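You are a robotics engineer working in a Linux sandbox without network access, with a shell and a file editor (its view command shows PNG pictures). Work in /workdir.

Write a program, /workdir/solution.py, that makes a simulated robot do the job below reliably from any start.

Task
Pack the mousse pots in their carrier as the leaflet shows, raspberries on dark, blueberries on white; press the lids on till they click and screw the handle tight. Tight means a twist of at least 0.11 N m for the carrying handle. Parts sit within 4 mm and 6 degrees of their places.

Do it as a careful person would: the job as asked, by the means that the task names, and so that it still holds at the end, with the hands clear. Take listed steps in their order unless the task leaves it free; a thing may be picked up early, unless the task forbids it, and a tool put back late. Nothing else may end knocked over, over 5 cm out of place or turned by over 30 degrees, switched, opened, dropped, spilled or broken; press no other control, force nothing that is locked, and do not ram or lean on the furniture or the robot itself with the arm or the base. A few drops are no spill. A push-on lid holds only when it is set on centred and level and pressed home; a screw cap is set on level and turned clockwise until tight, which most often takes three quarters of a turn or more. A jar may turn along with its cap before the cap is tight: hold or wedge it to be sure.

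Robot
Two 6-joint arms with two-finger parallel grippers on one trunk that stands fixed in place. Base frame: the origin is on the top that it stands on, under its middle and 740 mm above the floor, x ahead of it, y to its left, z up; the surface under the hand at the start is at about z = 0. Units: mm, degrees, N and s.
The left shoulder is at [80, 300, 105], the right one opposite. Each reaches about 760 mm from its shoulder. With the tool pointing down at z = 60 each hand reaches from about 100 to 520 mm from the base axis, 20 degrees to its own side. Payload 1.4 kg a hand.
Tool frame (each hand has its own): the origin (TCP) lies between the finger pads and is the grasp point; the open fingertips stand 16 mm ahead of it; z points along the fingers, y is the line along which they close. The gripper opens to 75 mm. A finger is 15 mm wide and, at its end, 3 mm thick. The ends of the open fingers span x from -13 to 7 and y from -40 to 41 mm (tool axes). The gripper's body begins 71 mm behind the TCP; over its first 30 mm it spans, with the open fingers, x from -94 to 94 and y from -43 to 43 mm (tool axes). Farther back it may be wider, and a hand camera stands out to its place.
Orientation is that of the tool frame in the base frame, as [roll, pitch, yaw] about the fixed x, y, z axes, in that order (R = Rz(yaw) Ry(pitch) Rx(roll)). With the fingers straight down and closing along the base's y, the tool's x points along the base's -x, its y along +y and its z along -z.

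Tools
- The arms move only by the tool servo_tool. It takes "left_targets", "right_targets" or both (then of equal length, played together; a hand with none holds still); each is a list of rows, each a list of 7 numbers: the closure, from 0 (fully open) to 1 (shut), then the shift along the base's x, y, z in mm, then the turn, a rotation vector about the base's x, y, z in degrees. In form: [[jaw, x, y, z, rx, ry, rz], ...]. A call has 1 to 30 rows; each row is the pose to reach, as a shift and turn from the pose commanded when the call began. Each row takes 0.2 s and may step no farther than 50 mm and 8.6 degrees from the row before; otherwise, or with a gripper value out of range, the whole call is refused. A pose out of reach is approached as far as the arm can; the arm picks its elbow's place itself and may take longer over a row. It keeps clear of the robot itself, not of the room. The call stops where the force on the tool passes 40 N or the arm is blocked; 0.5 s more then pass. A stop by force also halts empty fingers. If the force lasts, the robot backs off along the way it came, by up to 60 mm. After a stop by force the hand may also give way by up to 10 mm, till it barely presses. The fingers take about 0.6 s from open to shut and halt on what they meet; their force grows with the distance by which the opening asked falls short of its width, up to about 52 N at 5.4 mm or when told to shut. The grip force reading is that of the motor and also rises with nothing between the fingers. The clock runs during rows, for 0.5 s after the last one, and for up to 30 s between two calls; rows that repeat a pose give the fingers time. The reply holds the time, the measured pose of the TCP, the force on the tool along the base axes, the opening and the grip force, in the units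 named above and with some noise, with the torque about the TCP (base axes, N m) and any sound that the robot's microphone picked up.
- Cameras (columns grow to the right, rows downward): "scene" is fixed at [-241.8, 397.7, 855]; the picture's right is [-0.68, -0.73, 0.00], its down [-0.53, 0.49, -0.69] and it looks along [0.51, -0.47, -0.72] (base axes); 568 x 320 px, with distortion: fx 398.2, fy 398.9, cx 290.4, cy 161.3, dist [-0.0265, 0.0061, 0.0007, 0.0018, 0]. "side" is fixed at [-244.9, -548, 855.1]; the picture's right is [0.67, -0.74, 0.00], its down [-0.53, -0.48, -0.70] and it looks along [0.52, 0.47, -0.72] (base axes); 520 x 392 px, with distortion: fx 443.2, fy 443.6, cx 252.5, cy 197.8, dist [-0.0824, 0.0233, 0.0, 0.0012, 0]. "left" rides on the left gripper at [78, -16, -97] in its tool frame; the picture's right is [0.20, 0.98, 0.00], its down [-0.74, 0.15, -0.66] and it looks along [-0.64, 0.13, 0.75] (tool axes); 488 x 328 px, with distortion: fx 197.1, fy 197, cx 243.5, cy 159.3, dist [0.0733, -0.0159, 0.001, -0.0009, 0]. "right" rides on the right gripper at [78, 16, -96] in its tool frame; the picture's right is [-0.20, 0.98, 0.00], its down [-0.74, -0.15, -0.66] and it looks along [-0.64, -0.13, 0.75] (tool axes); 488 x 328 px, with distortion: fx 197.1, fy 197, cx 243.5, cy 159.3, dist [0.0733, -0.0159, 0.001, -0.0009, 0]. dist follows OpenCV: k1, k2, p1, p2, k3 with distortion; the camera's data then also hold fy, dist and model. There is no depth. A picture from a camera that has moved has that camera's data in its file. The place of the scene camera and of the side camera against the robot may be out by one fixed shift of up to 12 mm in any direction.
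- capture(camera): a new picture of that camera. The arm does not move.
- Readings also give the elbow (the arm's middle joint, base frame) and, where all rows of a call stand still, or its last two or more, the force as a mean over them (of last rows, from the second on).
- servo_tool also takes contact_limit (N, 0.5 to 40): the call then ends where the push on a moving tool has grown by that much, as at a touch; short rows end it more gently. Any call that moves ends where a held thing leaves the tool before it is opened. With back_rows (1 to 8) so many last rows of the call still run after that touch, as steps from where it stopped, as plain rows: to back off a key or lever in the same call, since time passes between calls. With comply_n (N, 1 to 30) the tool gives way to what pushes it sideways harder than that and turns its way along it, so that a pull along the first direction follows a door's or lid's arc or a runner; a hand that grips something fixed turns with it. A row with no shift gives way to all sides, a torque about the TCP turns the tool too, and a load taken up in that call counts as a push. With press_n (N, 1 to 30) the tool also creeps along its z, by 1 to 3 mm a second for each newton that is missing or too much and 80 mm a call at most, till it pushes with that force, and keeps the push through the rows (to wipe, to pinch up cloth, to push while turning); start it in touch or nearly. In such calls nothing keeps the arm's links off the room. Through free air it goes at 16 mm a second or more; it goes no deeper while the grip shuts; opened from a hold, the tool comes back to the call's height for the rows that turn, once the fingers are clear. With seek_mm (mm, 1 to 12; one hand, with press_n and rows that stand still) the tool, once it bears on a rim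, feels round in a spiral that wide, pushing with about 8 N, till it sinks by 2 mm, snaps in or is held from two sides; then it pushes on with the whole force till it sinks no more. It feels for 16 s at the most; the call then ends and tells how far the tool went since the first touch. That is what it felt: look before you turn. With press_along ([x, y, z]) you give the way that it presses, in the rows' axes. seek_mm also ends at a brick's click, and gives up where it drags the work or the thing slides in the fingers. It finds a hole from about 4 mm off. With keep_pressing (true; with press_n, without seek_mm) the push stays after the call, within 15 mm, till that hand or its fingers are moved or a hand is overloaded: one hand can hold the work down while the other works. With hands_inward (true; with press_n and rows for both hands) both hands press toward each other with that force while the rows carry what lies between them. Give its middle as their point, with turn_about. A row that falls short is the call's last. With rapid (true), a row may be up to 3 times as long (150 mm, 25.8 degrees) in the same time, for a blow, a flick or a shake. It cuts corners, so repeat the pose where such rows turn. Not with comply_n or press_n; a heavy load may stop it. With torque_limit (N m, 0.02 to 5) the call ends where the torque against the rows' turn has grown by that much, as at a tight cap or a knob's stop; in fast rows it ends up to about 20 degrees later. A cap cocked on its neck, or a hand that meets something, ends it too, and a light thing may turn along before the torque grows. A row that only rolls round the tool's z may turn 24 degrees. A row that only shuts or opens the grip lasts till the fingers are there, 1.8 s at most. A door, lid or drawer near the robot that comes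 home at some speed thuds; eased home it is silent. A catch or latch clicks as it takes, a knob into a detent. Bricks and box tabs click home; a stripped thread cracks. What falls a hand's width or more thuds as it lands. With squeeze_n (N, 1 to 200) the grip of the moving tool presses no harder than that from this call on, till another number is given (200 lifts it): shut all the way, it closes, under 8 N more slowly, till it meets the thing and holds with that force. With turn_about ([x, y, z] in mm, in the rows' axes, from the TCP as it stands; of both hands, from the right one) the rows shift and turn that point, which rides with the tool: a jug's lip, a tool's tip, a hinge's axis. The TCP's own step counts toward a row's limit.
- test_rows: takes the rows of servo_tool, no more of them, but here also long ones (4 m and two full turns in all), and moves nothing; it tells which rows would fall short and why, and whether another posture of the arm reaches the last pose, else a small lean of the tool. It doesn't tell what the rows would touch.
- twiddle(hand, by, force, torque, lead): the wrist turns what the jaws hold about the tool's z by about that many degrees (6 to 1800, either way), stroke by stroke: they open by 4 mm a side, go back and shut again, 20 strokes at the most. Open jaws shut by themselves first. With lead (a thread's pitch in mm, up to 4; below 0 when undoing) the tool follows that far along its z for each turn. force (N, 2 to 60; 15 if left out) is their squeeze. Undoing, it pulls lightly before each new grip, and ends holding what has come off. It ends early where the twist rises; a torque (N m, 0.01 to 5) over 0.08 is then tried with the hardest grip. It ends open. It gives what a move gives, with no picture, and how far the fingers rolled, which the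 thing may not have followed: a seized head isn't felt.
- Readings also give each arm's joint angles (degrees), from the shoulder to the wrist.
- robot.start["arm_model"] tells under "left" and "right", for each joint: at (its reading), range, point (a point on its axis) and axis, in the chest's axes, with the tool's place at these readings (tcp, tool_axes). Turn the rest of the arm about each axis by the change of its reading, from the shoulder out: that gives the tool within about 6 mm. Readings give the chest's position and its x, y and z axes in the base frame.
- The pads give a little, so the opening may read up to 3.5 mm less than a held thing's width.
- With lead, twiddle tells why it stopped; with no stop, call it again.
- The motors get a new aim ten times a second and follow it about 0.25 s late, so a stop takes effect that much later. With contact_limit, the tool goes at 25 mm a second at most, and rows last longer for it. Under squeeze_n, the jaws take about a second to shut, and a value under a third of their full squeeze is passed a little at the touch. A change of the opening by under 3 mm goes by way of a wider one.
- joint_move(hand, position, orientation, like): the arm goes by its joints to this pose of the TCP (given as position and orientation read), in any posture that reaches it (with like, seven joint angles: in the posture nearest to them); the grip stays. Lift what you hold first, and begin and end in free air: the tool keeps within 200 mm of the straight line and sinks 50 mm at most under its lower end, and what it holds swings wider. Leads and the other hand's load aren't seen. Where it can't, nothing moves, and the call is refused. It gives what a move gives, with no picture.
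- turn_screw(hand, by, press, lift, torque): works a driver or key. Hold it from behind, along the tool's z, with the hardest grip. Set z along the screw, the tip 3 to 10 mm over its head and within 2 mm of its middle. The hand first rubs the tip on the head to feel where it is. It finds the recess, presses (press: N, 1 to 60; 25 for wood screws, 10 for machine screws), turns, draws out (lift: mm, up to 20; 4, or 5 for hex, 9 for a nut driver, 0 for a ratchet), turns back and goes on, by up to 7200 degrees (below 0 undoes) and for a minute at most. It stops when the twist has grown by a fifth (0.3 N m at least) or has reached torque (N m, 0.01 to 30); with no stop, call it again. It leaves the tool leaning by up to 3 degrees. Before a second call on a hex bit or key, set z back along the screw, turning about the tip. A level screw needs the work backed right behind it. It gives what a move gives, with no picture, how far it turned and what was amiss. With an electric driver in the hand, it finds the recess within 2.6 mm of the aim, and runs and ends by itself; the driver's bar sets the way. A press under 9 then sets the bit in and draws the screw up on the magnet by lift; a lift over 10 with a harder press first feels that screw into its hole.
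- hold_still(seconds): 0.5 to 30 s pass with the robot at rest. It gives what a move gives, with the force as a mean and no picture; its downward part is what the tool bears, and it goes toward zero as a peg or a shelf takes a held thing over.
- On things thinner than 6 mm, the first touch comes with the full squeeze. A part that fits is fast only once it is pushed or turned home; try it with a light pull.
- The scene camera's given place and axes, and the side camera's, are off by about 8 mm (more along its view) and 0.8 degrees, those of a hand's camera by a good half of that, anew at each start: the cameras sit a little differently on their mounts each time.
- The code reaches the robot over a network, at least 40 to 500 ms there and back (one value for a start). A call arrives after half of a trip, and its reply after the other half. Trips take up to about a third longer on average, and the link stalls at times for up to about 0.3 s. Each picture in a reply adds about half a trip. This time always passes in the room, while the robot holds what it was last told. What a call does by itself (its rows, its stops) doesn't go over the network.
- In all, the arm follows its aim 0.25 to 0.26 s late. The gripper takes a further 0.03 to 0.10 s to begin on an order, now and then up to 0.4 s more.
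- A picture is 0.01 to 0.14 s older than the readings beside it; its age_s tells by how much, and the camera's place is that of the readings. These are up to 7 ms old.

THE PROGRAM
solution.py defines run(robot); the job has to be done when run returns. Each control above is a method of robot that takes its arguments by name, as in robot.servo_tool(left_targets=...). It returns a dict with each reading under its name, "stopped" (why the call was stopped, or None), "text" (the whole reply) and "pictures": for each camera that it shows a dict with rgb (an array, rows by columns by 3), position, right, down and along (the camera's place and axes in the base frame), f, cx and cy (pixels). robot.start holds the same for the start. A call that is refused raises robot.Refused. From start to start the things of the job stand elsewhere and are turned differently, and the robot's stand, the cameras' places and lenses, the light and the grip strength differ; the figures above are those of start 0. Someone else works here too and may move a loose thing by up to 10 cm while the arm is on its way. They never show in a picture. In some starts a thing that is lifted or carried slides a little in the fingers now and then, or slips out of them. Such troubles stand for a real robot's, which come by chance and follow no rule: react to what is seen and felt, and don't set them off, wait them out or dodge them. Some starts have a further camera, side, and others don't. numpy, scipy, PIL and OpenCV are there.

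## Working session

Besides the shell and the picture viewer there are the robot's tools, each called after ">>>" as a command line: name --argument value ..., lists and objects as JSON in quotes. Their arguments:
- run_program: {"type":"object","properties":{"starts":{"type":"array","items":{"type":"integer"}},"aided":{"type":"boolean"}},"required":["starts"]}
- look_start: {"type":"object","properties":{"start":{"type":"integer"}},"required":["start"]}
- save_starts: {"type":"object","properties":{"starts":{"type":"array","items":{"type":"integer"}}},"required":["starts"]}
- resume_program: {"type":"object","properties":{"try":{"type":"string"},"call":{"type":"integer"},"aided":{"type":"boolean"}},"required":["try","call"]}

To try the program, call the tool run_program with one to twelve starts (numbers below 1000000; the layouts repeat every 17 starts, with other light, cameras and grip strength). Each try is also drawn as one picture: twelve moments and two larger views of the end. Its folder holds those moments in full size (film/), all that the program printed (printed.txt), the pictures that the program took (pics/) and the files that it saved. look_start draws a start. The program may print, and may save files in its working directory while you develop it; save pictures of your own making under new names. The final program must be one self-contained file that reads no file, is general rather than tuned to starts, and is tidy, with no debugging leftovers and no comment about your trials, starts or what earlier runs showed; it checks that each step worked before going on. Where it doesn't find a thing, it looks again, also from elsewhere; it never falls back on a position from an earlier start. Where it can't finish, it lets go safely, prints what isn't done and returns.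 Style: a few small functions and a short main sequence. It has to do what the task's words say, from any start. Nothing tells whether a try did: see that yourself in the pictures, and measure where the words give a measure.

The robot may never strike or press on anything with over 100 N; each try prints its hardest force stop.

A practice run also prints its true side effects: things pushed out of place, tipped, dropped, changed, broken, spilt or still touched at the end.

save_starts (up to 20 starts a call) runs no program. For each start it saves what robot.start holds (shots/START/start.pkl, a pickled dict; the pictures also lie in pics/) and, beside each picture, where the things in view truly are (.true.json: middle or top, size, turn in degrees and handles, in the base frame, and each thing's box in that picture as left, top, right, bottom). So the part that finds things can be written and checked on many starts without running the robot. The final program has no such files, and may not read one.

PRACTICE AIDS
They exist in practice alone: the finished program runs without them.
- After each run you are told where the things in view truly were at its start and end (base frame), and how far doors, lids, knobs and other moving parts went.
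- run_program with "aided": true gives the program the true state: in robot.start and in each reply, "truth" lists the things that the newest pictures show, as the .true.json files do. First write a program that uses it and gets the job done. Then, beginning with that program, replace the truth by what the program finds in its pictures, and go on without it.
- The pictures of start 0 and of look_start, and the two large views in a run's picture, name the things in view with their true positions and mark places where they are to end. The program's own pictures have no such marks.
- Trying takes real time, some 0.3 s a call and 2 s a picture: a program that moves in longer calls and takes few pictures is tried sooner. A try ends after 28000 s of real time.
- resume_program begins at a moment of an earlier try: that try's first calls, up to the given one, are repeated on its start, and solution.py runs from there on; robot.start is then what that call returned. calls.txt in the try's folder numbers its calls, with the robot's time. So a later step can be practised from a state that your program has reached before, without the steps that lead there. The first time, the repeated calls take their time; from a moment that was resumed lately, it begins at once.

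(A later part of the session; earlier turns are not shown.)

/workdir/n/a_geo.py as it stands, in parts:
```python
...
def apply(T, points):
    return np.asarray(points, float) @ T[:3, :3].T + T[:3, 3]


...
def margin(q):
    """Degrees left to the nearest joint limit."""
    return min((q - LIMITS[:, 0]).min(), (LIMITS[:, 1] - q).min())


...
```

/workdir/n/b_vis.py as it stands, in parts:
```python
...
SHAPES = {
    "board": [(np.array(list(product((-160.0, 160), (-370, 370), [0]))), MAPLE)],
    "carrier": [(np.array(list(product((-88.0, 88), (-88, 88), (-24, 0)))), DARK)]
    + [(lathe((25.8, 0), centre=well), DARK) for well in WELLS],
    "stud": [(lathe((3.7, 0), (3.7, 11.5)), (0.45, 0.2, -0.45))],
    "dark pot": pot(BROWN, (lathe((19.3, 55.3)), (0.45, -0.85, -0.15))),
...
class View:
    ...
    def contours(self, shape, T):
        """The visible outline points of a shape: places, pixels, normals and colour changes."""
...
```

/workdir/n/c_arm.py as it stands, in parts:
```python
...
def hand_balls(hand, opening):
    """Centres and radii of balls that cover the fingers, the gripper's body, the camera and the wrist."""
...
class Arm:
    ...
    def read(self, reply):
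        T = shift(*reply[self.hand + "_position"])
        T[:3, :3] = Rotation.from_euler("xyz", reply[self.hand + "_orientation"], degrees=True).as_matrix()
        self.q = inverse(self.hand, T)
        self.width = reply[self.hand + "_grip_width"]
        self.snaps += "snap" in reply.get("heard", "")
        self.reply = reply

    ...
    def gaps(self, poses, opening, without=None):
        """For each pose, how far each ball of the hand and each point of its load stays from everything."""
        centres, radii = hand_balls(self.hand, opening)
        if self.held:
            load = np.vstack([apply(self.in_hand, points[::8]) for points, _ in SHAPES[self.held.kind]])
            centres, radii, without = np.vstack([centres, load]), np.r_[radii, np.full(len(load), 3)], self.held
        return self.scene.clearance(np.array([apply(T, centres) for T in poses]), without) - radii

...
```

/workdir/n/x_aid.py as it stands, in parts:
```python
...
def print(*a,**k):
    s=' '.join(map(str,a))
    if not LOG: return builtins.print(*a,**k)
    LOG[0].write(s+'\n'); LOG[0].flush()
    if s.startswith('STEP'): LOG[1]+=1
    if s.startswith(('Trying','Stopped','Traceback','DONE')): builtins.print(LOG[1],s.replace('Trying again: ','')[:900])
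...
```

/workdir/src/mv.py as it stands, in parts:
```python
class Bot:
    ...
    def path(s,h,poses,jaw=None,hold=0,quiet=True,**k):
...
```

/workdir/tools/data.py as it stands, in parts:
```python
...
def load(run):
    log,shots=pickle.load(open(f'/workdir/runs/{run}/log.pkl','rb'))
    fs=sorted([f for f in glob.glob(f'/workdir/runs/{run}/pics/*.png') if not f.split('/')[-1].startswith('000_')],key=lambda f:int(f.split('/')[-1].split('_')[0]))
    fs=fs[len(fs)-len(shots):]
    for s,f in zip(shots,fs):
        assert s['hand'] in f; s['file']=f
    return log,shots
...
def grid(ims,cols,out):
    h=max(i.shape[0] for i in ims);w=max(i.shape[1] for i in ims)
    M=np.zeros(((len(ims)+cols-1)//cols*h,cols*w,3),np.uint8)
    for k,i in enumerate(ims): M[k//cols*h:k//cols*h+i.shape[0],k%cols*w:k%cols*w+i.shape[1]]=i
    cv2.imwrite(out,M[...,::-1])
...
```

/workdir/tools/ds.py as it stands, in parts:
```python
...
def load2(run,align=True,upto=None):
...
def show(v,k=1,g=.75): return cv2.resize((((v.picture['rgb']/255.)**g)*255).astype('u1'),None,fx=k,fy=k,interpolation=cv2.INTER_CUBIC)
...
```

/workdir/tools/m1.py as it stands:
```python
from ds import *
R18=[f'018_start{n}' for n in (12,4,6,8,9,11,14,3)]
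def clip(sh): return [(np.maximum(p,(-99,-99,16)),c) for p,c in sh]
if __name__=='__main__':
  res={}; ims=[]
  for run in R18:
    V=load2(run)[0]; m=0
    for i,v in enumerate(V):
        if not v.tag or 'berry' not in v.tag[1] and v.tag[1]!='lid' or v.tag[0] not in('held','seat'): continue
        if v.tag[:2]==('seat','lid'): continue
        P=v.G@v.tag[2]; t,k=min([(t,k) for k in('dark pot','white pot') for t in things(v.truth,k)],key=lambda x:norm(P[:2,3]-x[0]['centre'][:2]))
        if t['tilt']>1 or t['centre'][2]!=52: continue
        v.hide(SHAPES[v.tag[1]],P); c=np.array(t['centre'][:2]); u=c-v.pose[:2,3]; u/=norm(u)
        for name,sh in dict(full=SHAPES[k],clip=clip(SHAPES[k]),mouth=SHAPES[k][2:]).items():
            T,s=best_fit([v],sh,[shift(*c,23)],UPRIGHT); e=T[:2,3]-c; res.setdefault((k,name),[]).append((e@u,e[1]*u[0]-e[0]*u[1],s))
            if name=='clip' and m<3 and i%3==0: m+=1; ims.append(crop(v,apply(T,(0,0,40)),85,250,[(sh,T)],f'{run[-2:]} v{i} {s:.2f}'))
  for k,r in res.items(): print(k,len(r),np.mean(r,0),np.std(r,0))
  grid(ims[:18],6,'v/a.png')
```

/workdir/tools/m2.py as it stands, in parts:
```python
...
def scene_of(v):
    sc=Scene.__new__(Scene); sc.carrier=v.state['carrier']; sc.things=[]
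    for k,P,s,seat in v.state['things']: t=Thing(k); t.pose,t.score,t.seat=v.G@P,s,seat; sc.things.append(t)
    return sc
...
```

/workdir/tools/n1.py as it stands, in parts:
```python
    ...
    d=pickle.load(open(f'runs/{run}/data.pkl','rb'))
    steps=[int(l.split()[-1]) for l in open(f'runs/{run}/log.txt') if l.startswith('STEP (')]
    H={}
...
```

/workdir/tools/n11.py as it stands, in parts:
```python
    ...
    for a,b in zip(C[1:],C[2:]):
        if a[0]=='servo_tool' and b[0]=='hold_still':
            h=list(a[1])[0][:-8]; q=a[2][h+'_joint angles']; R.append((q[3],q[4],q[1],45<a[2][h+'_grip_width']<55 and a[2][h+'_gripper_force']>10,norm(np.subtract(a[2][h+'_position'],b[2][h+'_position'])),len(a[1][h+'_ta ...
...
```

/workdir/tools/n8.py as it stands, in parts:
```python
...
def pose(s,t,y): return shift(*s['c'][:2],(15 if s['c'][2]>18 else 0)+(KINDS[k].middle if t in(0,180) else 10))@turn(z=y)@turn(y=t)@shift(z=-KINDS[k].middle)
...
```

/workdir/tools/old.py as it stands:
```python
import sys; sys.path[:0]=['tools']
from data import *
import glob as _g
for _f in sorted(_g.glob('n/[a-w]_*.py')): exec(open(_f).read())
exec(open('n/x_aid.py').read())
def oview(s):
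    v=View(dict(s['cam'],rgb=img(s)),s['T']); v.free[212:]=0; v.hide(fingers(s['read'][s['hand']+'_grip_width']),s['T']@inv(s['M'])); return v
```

View /workdir/v/a.png

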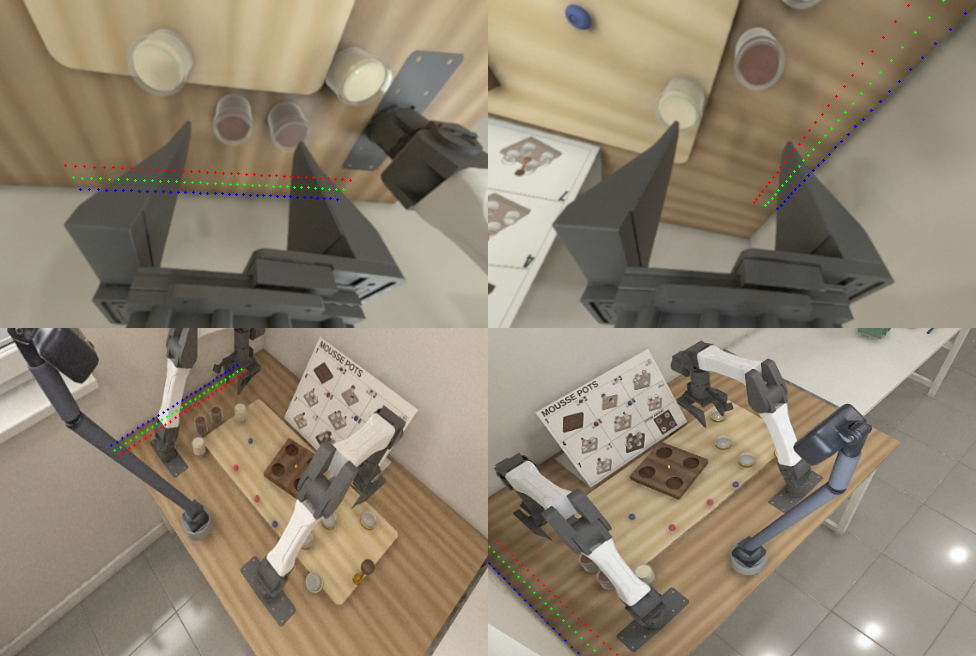

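```bash
cd /workdir && export OMP_NUM_THREADS=1 && rm -f v/*.png
python3 - <<'EOF'
import sys; sys.path[:0]=['tools']
from ds import *
from m2 import scene_of
V,arms,d=load2('022_start10',False,44); C=pickle.load(open('runs/022_start10/calls.pkl','rb'))
a=arms['left']; sc=scene_of(V[35]); sc.board=d['board']; sc.room=d['room'].astype('f4'); a.scene=sc; a.held=None
th=[t for t in sc.things if t.kind=='dark pot' and t.seat is None][0]; print(th.pose)
for n in (202,203,204,205,209):
    a.read(C[n][2]); print(n,a.pose[:3,3],C[n][2]['left_ft_force'],C[n][2]['left_torque'],list(C[n][1])[1:])
print(a.pose); c,r=hand_balls('left',74); g=a.gaps([a.pose],74,th)[0]
for j in np.argsort(g)[:8]: print(g[j].round(1),c[j],r[j],apply(a.pose,c[j]))
print(C[210][2]['left_torque'])
grid([show(V[i]) for i in(34,35,31)],3,'v/a.png')
EOF
```

```text
[[ -0.03  -0.09  -1.   165.07]
 [  0.    -1.     0.09  53.28]
 [ -1.    -0.     0.03  26.73]
 [  0.     0.     0.     1.  ]]
202 [122.11  65.55  56.39] [0.5, -1.0, 0.8] [0.04, -0.02, 0.02] []
203 [123.07  64.87  56.56] [-0.7, 0.0, 0.9] [-0.01, 0.05, 0.03] []
204 [122.48  55.73  30.2 ] [-1.5, 1.3, 7.2] [0.32, -0.01, 0.07] ['contact_limit']
205 [122.48  55.72  30.22] [-1.5, 3.3, 7.5] [0.4, 0.02, 0.1] []
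209 [122.51  56.    30.13] [-6.1, 4.9, 17.0] [0.74, 0.05, 0.2] []
[[ -0.8    0.08   0.6  122.51]
 [ -0.15   0.94  -0.31  56.  ]
 [ -0.58  -0.34  -0.74  30.13]
 [  0.     0.     0.     1.  ]]
2.0 [ 78. -16. -97.] 28.0 [ 1.06 60.02 61.48]
3.0 [ 6.  39.5 14. ] 0.0 [129.08  87.8    2.97]
5.0 [ 0.  39.5 16. ] 0.0 [135.06  88.05   5.  ]
7.2 [ 5.75 40.38  7.  ] 0.75 [125.16  90.85   7.98]
10.4 [-6.  39.5 13.5] 0.0 [138.36  89.71  10.35]
11.5 [ 5.5  41.25  0.  ] 1.5 [121.24  93.9   13.  ]
15.8 [ 5.25 42.12 -7.  ] 2.25 [117.32  96.96  18.01]
15.8 [-10.    39.88   8.12] 0.75 [138.36  92.33  16.53]
[0.05, 0.03, 0.03]
```

View /workdir/v/a.png

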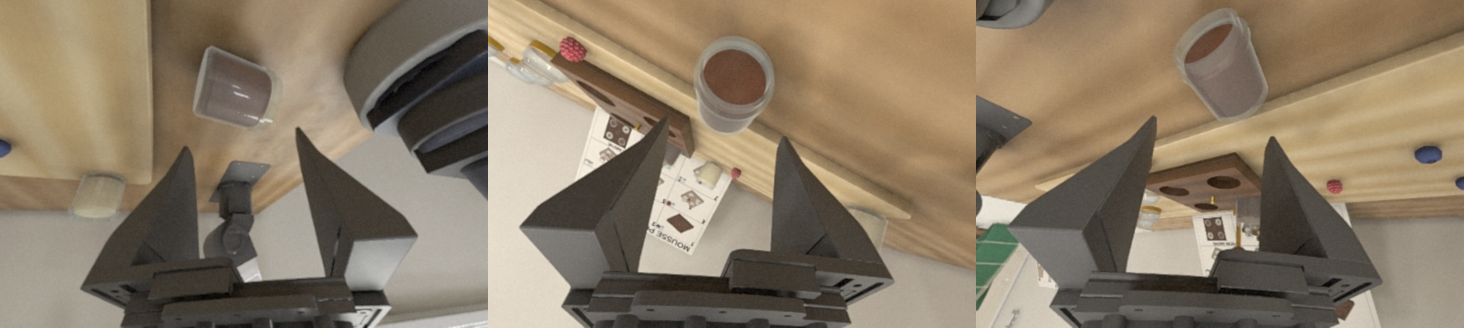

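```bash
cd /workdir && export OMP_NUM_THREADS=1 && rm -f v/*.png; ./lg 022_start16 13 | head -20; ./lg 022_start7 12 | head -4;  ./lg 022_start0 8 | head -4; python3 - <<'EOF'
import sys; sys.path[:0]=['tools']
from ds import *
import re
ims=[]
for run in('022_start15','022_start16','022_start7','022_start0'):
    L=open(f'runs/{run}/log.txt').read().split('\n'); I=[int(re.search(r'v(\d+)',L[i-1])[1]) for i,l in enumerate(L) if 'is none' in l]
    V=load2(run,False)[0]
    for i in I[:1]+I[3:4]:
        v=V[i]; im=show(v); 
        for p in v.contours(SHAPES[v.tag[1]],v.tag[2])[1][::2]: cv2.circle(im,tuple(p.round().astype(int).tolist()),0,(0,255,0),-1)
        cv2.putText(im,f'{run} v{i}',(2,12),0,.45,(255,255,0)); ims.append(im)
grid(ims,3,'v/a.png')
F=[]
for f in glob.glob('runs/022*/calls.pkl'):
    C=pickle.load(open(f,'rb')); F.append(np.percentile([norm(c[2][list(c[1])[0][:-8]+'_ft_force']) for c in C[1:] if c[0]=='servo_tool' and len(c[1])==1 and len(list(c[1].values())[0])==2],[50,90,99]))
print(np.array(F).T)
EOF
```

```text
STEP ('handle', (0, 0)) 1097
 v139 seen [ 451. -362. 72.1] T0.0 s0.87 | err [-1. -1. 0.1] T0
 plan right cost 0.4 lean 20 room 22 inset 0 goal [335. -58. 43.] tip 0 n 3 [-9. 16. 87. 55. -1. 0.] [43. 10. 87. 60. -1. 3.]
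 v140 hover [ 450.5 -361.4 72. ] T0.0 s0.76 | err [-1.5 -0.4 0. ] T0
 #1122 t1470 grip [-0.2 0.6 -1.6 -0.1 0.2 0.1] F [-0.1, 0.3, 0.4] w 34.4 snaps 4
 v141 gripped [ 450.6 -360.9 72. ] T0.0 s0.76 | err [-1.4 0.1 0. ] T0
 ! #1128 heard: thud | stopped in row 9 (right hand): the held thing left the tool; the commanded pose is now the measured one
Trying again: the handle slipped out of the fingers.
 v146 seen [ 492.9 -254.9 31.3] T88.0 s0.30 | err [-2.1 2.1 7.3] T97
Trying again: what looked like a handle is none.
 v149 seen [ 540.7 -228.1 57. ] T0.0 s0.00 | err [45.7 28.9 33. ] T97
Trying again: what looked like a handle is none.
 v161 seen [ 492.7 -254.5 31.3] T88.0 s0.28 | err [-2.3 2.5 7.3] T97
Trying again: what looked like a handle is none.
 v165 seen [ 493.2 -255.6 31.3] T88.0 s0.35 | err [-1.8 1.4 7.3] T97
Trying again: what looked like a handle is none.
 v169 seen [ 491.2 -253.6 31.3] T88.0 s0.35 | err [-3.8 3.4 7.3] T97
Trying again: what looked like a handle is none.
 v173 seen [ 492.9 -255.6 31.3] T88.0 s0.35 | err [-2.1 1.4 7.3] T97
Trying again: what looked like a handle is none.
STEP ('lid', (-49, 49)) 767
 v132 seen [ 353.1 -121. 65.1] T25.6 s0.14 | err [ 27.1 23. -23.9] T0
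Trying again: what looked like a lid is none.
 v139 seen [ 373.5 -425.6 30.8] T0.0 s0.69 | err [ 0.5 -1.6 -0.2] T0
STEP ('blueberry', (-49, -49)) 1087
 v124 seen [315.5 283.8 23.5] T0.0 s0.25 | err [81.5 16.8 -0.5] T0
Trying again: what looked like a blueberry is none.
 v131 seen [233.4 267.2 23.9] T0.0 s0.87 | err [-0.6 0.2 -0.1] T0
[[ 1.03  1.05  1.32  1.26  1.16  1.35  1.13  1.08]
 [ 2.07  1.71  2.14  2.45  2.19  2.88  2.    1.91]
 [ 2.96  3.05  3.18  3.73  3.54  8.93 13.19  2.87]]
```

View /workdir/v/a.png

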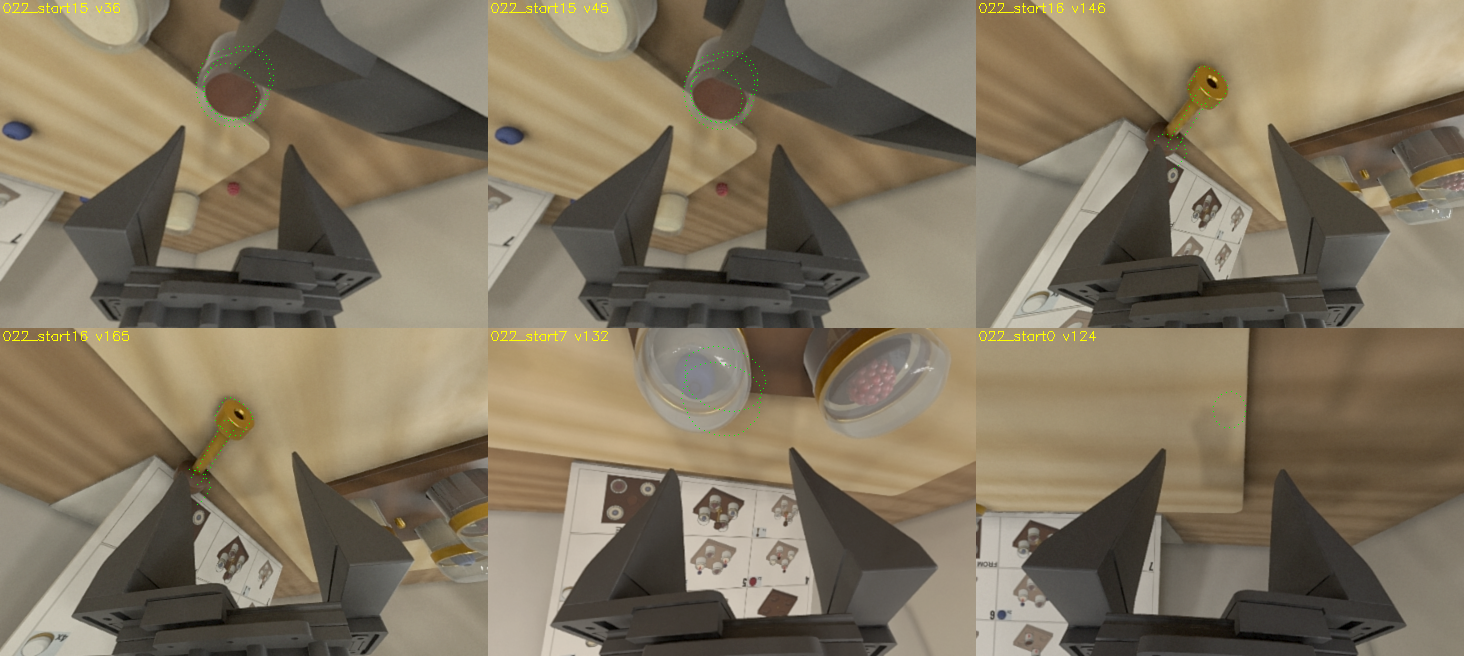

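```bash
cd /workdir && wc -l n/*.py && cat mk
```

```text
  105 n/a_geo.py
  193 n/b_vis.py
  248 n/c_arm.py
  287 n/f_see.py
   80 n/g_cal.py
  108 n/h_plan.py
  310 n/i_do.py
   64 n/x_aid.py
 1395 total
#!/bin/sh
cat n/[a-w]_*.py n/x_aid.py ${1:+n/exp/$1.py} | grep -v "print('cal'" | sed "s/print('calib', x.round(1), /print('calib', [len(s) for s in sights.values()], /" > solution.py
python3 -c "exec(open('solution.py').read())"
```

```bash
cd /workdir && cat n/a_geo.py n/b_vis.py
```

```text
"""Packs the mousse pots, berries and lids into their carrier and screws its handle on.

Poses are 4x4 matrices in mm, angles are in degrees.  A thing's frame lies in the middle
of its foot with z along its axis; the carrier's lies in the middle of its top.
"""
import heapq
import math
from collections import namedtuple
from itertools import islice, product

import cv2
import numpy as np
from numpy.linalg import inv, norm
from scipy.linalg import block_diag
from scipy.optimize import least_squares
from scipy.spatial.transform import Rotation

# ---------------------------------------------------------------- geometry

SIDE = {"left": 1, "right": -1}
LIMITS = np.array([[-148, 148], [-88, 118], [26, 175], [-88, 88], [-88, 88], [-118, 118]])
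LINKS = np.array([264, 252.2, 74])
ELBOW_CRANK = 13.77
WRIST_TO_TCP = (44, 0, 166.4)
DOWN = np.diag([-1.0, 1, -1, 1])


def shift(x=0, y=0, z=0):
    T = np.eye(4)
    T[:3, 3] = x, y, z
    return T


def turn(x=0, y=0, z=0):
    T = np.eye(4)
    T[:3, :3] = cv2.Rodrigues(np.radians([x, y, z]))[0]
    return T


def from_vector(v):
    return shift(*v[:3]) @ turn(*v[3:])


def to_vector(T):
    return np.r_[T[:3, 3], Rotation.from_matrix(T[:3, :3]).as_rotvec(degrees=True)]


def apply(T, points):
    return np.asarray(points, float) @ T[:3, :3].T + T[:3, 3]


def tilt(T):
    return math.degrees(math.acos(np.clip(T[2, 2], -1, 1)))


def heading(v):
    return math.degrees(math.atan2(v[1], v[0]))


def tool(point, yaw, lean=0):
    """Tool at the point with its fingers down, swung by lean toward the heading yaw."""
    return shift(*point) @ turn(z=yaw) @ turn(y=-lean) @ DOWN


def shoulder(hand):
    return np.array([60, 300 * SIDE[hand], 105.0])


def link_angles(q):
    return np.radians([q[1], q[1] + q[2] - ELBOW_CRANK, q[1] + q[2] + q[3]])


def forward(hand, q):
    a = link_angles(q)
    wrist = shift(*shoulder(hand)) @ turn(z=q[0]) @ shift(20 + LINKS @ np.sin(a), 0, LINKS @ np.cos(a))
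    return wrist @ turn(y=sum(q[1:4])) @ turn(x=-q[4]) @ turn(z=q[5]) @ shift(*WRIST_TO_TCP)


def inverse(hand, T):
    """Joint angles for a tool pose; the elbow is past its limit where the arm is too short."""
    w = T[:3, 3] - T[:3, :3] @ WRIST_TO_TCP - shoulder(hand)
    A = turn(z=-heading(w)) @ T
    pitch = math.atan2(A[0, 2], A[2, 2]) % (2 * math.pi)
    upper, fore, last = LINKS
    r, h = math.hypot(w[0], w[1]) - 20 - last * math.sin(pitch), w[2] - last * math.cos(pitch)
    c = min(max((r * r + h * h - upper**2 - fore**2) / (2 * upper * fore), -1), 1)
    q2 = math.atan2(r, h) - math.atan2(fore * math.sqrt(1 - c * c), upper + fore * c)
    q3 = math.acos(c) + math.radians(ELBOW_CRANK)
    q5, q6 = math.asin(min(max(A[1, 2], -1), 1)), math.atan2(A[1, 0], A[1, 1])
    return np.degrees([math.atan2(w[1], w[0]), q2, q3, pitch - q2 - q3, q5, q6])


def margin(q):
    """Degrees left to the nearest joint limit."""
    return min((q - LIMITS[:, 0]).min(), (LIMITS[:, 1] - q).min())


def between(stops, n):
    return np.vstack([np.linspace(a, b, n + 1)[1:] for a, b in zip(stops, stops[1:])])


def ease(n):
    return (1 - np.cos(np.pi * np.arange(1, n + 1) / n)) / 2


# ---------------------------------------------------------------- shapes
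# A shape is a list of convex parts: their points, and how R, G and B change from outside to inside.

DARK = (-0.33, -0.33, -0.33)
MAPLE = (0, 0.7, 0)
GOLD = (0.35, -0.1, -0.35)
RIM = (-0.25, 0.4, -1.2)
GLASS = (-0.9, 0, 1.35)
DOME = (-0.25, -0.1, 0.95)
BROWN = (-0.05, -0.65, 0)
CREAM = (0.65, 0.65, 0)
RED = (0.35, -0.65, 0.33)
BLUE = (-0.28, -0.15, 0.22)

BOARD_TOP, CARRIER_TOP = 15, 39
RING = 48
WELLS = [(49, 49), (-49, -49), (49, -49), (-49, 49)]


def lathe(*rings, centre=(0, 0)):
    a = np.linspace(0, 2 * np.pi, RING, endpoint=False)
    return np.vstack([np.c_[r * np.cos(a), r * np.sin(a), 0 * a] + (*centre, z) for r, z in rings])


def pot(mousse, mouth):
    return [(lathe((24.6, 0), (26.5, 50), (23.5, 58)), GLASS), (lathe((21.9, 5), (22.5, 44), (21, 50)), mousse), mouth]


SHAPES = {
    "board": [(np.array(list(product((-160.0, 160), (-370, 370), [0]))), MAPLE)],
    "carrier": [(np.array(list(product((-88.0, 88), (-88, 88), (-24, 0)))), DARK)]
    + [(lathe((25.8, 0), centre=well), DARK) for well in WELLS],
    "stud": [(lathe((3.7, 0), (3.7, 11.5)), (0.45, 0.2, -0.45))],
    "dark pot": pot(BROWN, (lathe((19.3, 55.3)), (0.45, -0.85, -0.15))),
    "white pot": pot(CREAM, (lathe((21, 50)), (1.2, 0.4, -0.4))),
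    "raspberry": [(lathe((8.2, 0), (9.6, 2.4), (10.5, 6.2), (10, 12.4), (7.2, 17), (3.2, 20)), RED)],
    "blueberry": [(lathe((5, 0), (8.9, 2.7), (10.4, 8.3), (9, 13.6), (4, 17.5)), BLUE)],
    "lid": [(lathe((27.6, 0), (25.6, 8)), RIM), (lathe((25.9, 8), (26.5, 20), (22.2, 27), (18.4, 32)), DOME)],
    "handle": [(lathe((12.6, 0), (12.6, 14.4)), GOLD), (lathe((5, 14), (5, 88)), GOLD),
               (lathe((13.6, 88.4), (17.6, 93), (17.6, 108.6), (10, 114)), BROWN)],
}
FINGER = np.array([(5.4, 0.1, 13.9), (6.4, 2.5, 14.7), (6.5, 7.6, -13.5), (6.5, 22.4, -49), (6.6, 21.5, -63.6),
                   (-6.3, 0, 13.4), (-39.5, 1.1, -26.9)])


def fingers(width):
    return [((FINGER[part] + (0, width / 2, 0)) * (1, side, 1), DARK)
            for side in (1, -1) for part in ([0, 1, 2, 5, 6], [2, 3, 4, 6])]


# ---------------------------------------------------------------- pictures

def camera_pose(picture):
    T = shift(*picture["position"])
    T[:3, :3] = Rotation.from_matrix(np.c_[picture["right"], picture["down"], picture["along"]]).as_matrix()
    return T


class View:
    """A picture with the pose of its camera; `free` is 0 where the hand hides the scene."""

    def __init__(self, picture, pose, any_contrast=False):
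        self.picture, self.pose, self.any_contrast = picture, pose, any_contrast
        self.rgb = cv2.GaussianBlur(np.asarray(picture["rgb"], np.float32) / 255, (0, 0), 0.7)
        self.free = np.ones(self.rgb.shape[:2], np.uint8)

    def flat(self, points):
        seen = (points - self.pose[:3, 3]) @ self.pose[:3, :3]
        return seen[..., :2] / np.maximum(seen[..., 2:], 5)

    def pixels(self, points):
        lens, flat = self.picture, self.flat(points)
        k1, k2, p1, p2, _ = lens["dist"]
        x, y = flat[..., 0], flat[..., 1]
        r = np.minimum(x * x + y * y, 3)
        k = 1 + k1 * r + k2 * r * r
        u = x * k + 2 * p1 * x * y + p2 * (r + 2 * x * x)
        v = y * k + 2 * p2 * x * y + p1 * (r + 2 * y * y)
        return np.stack([u * lens["f"] + lens["cx"], v * lens["fy"] + lens["cy"]], -1)

    def quality(self, points):
        """From 1 for points seen from straight above to 0 for hidden ones."""
        back = self.pose[:3, 3] - np.array(points, ndmin=3)
        free = sample(self.free, self.pixels(np.array(points, ndmin=3)), cv2.INTER_NEAREST, cv2.BORDER_CONSTANT)
        return free * (back[..., 2] / norm(back, axis=-1)) ** 2

    def hues(self, points):
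        """Redness, yellowness and brightness at points, as logarithms."""
        r, g, b = np.moveaxis(np.log(sample(cv2.GaussianBlur(self.rgb, (0, 0), 1.2), self.pixels(points)) + 0.02), -1, 0)
        return np.stack([r - g, g - b, g], -1)

    def outline(self, points, step=2.5):
        """Evenly spaced points on the outline of a convex part, with their pixels and outward normals."""
        flat = self.flat(points) * self.picture["f"]
        ring = cv2.convexHull(flat.astype(np.float32), returnPoints=False)[:, 0]
        ring = np.r_[ring, ring[0]]
        run = np.r_[0, np.cumsum(np.minimum(norm(np.diff(flat[ring], axis=0), axis=1), 600))]
        at = np.arange(step / 2, run[-1], step)
        k = np.searchsorted(run, at) - 1
        side = points[ring[k + 1]] - points[ring[k]]
        spots = points[ring[k]] + side * ((at - run[k]) / (run[k + 1] - run[k]))[:, None]
        pixels = self.pixels(spots)
        normals = (self.pixels(spots + 0.001 * side) - pixels)[:, ::-1] * (1, -1)
        return spots, pixels, normals / (norm(normals, axis=1, keepdims=True) + 1e-12)

    def hide(self, shape, T):
        for points, _ in shape:
            ring = [self.outline(apply(T, points))[1].round().astype(np.int32)]
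            cv2.fillPoly(self.free, ring, 0)
            cv2.polylines(self.free, ring, True, 0, 8)

    def faces(self, points):
        """A single ring shows only from above."""
        if len(points) != RING:
            return True
        up, back = np.cross(points[1] - points[0], points[2] - points[1]), self.pose[:3, 3] - points.mean(0)
        return up @ back > 0.3 * norm(up) * norm(back)

    def contours(self, shape, T):
        """The visible outline points of a shape: places, pixels, normals and colour changes."""
        shape = [part for part in shape if part is shape[0] or self.faces(apply(T, part[0]))]
        parts = [self.outline(apply(T, points)) for points, _ in shape]
        colours = np.repeat([colour for _, colour in shape], [len(part[0]) for part in parts], axis=0)
        spots, pixels, normals = map(np.concatenate, zip(*parts))
        seen = sample(self.free, pixels[None], cv2.INTER_NEAREST, cv2.BORDER_CONSTANT)[0] > 0
        return spots[seen], pixels[seen], normals[seen], colours[seen]

    def edges(self, shape, T, reach):
        """For each outline point: the nearest edge's offset and strength, the contrast here, and how T moves it."""
        spots, pixels, normals, colours = self.contours(shape, T)
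        if not len(spots):
            return np.zeros((0, 9))
        across = np.arange(-reach - 1.5, reach + 1.6, 0.5)
        lines = pixels[:, None] + across[:, None] * normals[:, None]
        tone = sum(sample(self.rgb, lines + a * normals[:, None, ::-1] * (-1, 1)) for a in (-1, 0, 1)) / 3
        step = ((tone[:, :-4] - tone[:, 4:]) / (tone.mean(1, keepdims=True) + 0.02) * colours[:, None]).sum(-1)
        step = abs(step) if self.any_contrast else step
        before, here, after, across = step[:, :-2], step[:, 1:-1], step[:, 2:], across[3:-3]
        peaks = np.where((here >= before) & (here >= after), np.maximum(here, 0), 0)
        best = np.arange(len(spots)), (peaks * np.exp(-0.5 * (across / reach) ** 2)).argmax(1)
        fine = np.clip((before - after)[best] / ((before - 2 * here + after)[best] - 1e-9), -1, 1) / 4
        slope = ((self.pixels(spots[:, None] + 0.01 * T[:3, :3].T) - pixels[:, None]) * normals[:, None]).sum(-1) * 100
        swing = np.radians(np.cross(apply(inv(T), spots), slope))
        return np.c_[across[best[1]] + fine, peaks[best], here[:, 2 * reach], slope, swing]


def sample(image, pixels, how=cv2.INTER_LINEAR, border=cv2.BORDER_REPLICATE):
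    return cv2.remap(image, np.clip(pixels, -99, 9999).astype(np.float32), None, how, borderMode=border)


def fit(views, shape, guess, spread, axes=None, reaches=(10, 6, 3, 2, 2)):
    """Moves a shape onto edges, by about `spread` along and round the axes, each view being off by a mm or so.

    Gives its pose and a score up to 1.
    """
    axes = shift(*apply(guess, shape[0][0].mean(0))) if axes is None else axes
    shape = [(apply(inv(axes) @ guess, points), colour) for points, colour in shape]
    prior = np.diag(1 / np.square(np.r_[spread, np.ones(3 * len(views))]))
    T, slack = axes, np.zeros((len(views), 3))
    for reach in reaches:
        edges = [view.edges(shape, T @ shift(*d), reach) for view, d in zip(views, slack)]
        if sum(map(len, edges)) < 8:
            return guess, 0
        off, strength, contrast = np.vstack(edges).T[:3]
        J = np.c_[np.vstack(edges)[:, 3:], block_diag(*(e[:, 3:6] for e in edges))]
        worth = np.concatenate([np.full(len(e), 50 / (len(e) + 50)) for e in edges])
        move, moved = np.zeros(len(prior)), np.r_[to_vector(inv(axes) @ T), slack.ravel()]
        for scale in np.geomspace(reach, max(0.7, reach / 5), 5):
            weight = worth * (np.minimum(strength / 0.12, 1) / (1 + ((off - J @ move) / scale) ** 2)) ** 2
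            move = np.linalg.solve(J.T @ (J * weight[:, None]) + prior, J.T @ (weight * off) - prior @ moved)
        T, slack = T @ from_vector(move[:6]), slack + move[6:].reshape(-1, 3)
    return T @ shift(*slack.mean(0)) @ inv(axes) @ guess, np.tanh(contrast / 0.12).mean()


def best_fit(views, shape, guesses, spread, axes=None):
    """The best of a wide and a narrow search from each guess."""
    return max((fit(views, shape, guess, spread, axes, reaches)
                for guess in guesses for reaches in ((12, 7, 4, 2, 2), (4, 2, 2))), key=lambda result: result[1])


def slide(view, shape, guess, reach):
    """Coarse search: swings a shape about the camera, by up to reach pixels, to where it meets the most edges."""
    spots, _, normals, colours = view.contours(shape, guess)
    if not len(spots):
        return guess
    slopes = np.gradient(cv2.GaussianBlur(np.log(view.rgb + 0.02), (0, 0), 1.5), axis=(1, 0))
    angles = np.degrees(np.arange(-reach, reach + 1, 2) / view.picture["f"])
    swings = [view.pose @ turn(a, b) @ inv(view.pose) for a in angles for b in angles]
    pixels = np.stack([view.pixels(apply(T, spots)) for T in swings])
    step = -sum((sample(slope, pixels) * colours).sum(-1) * normals[:, k] for k, slope in enumerate(slopes))
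    return swings[np.clip(step, -0.01, 0.06).sum(1).argmax()] @ guess
```

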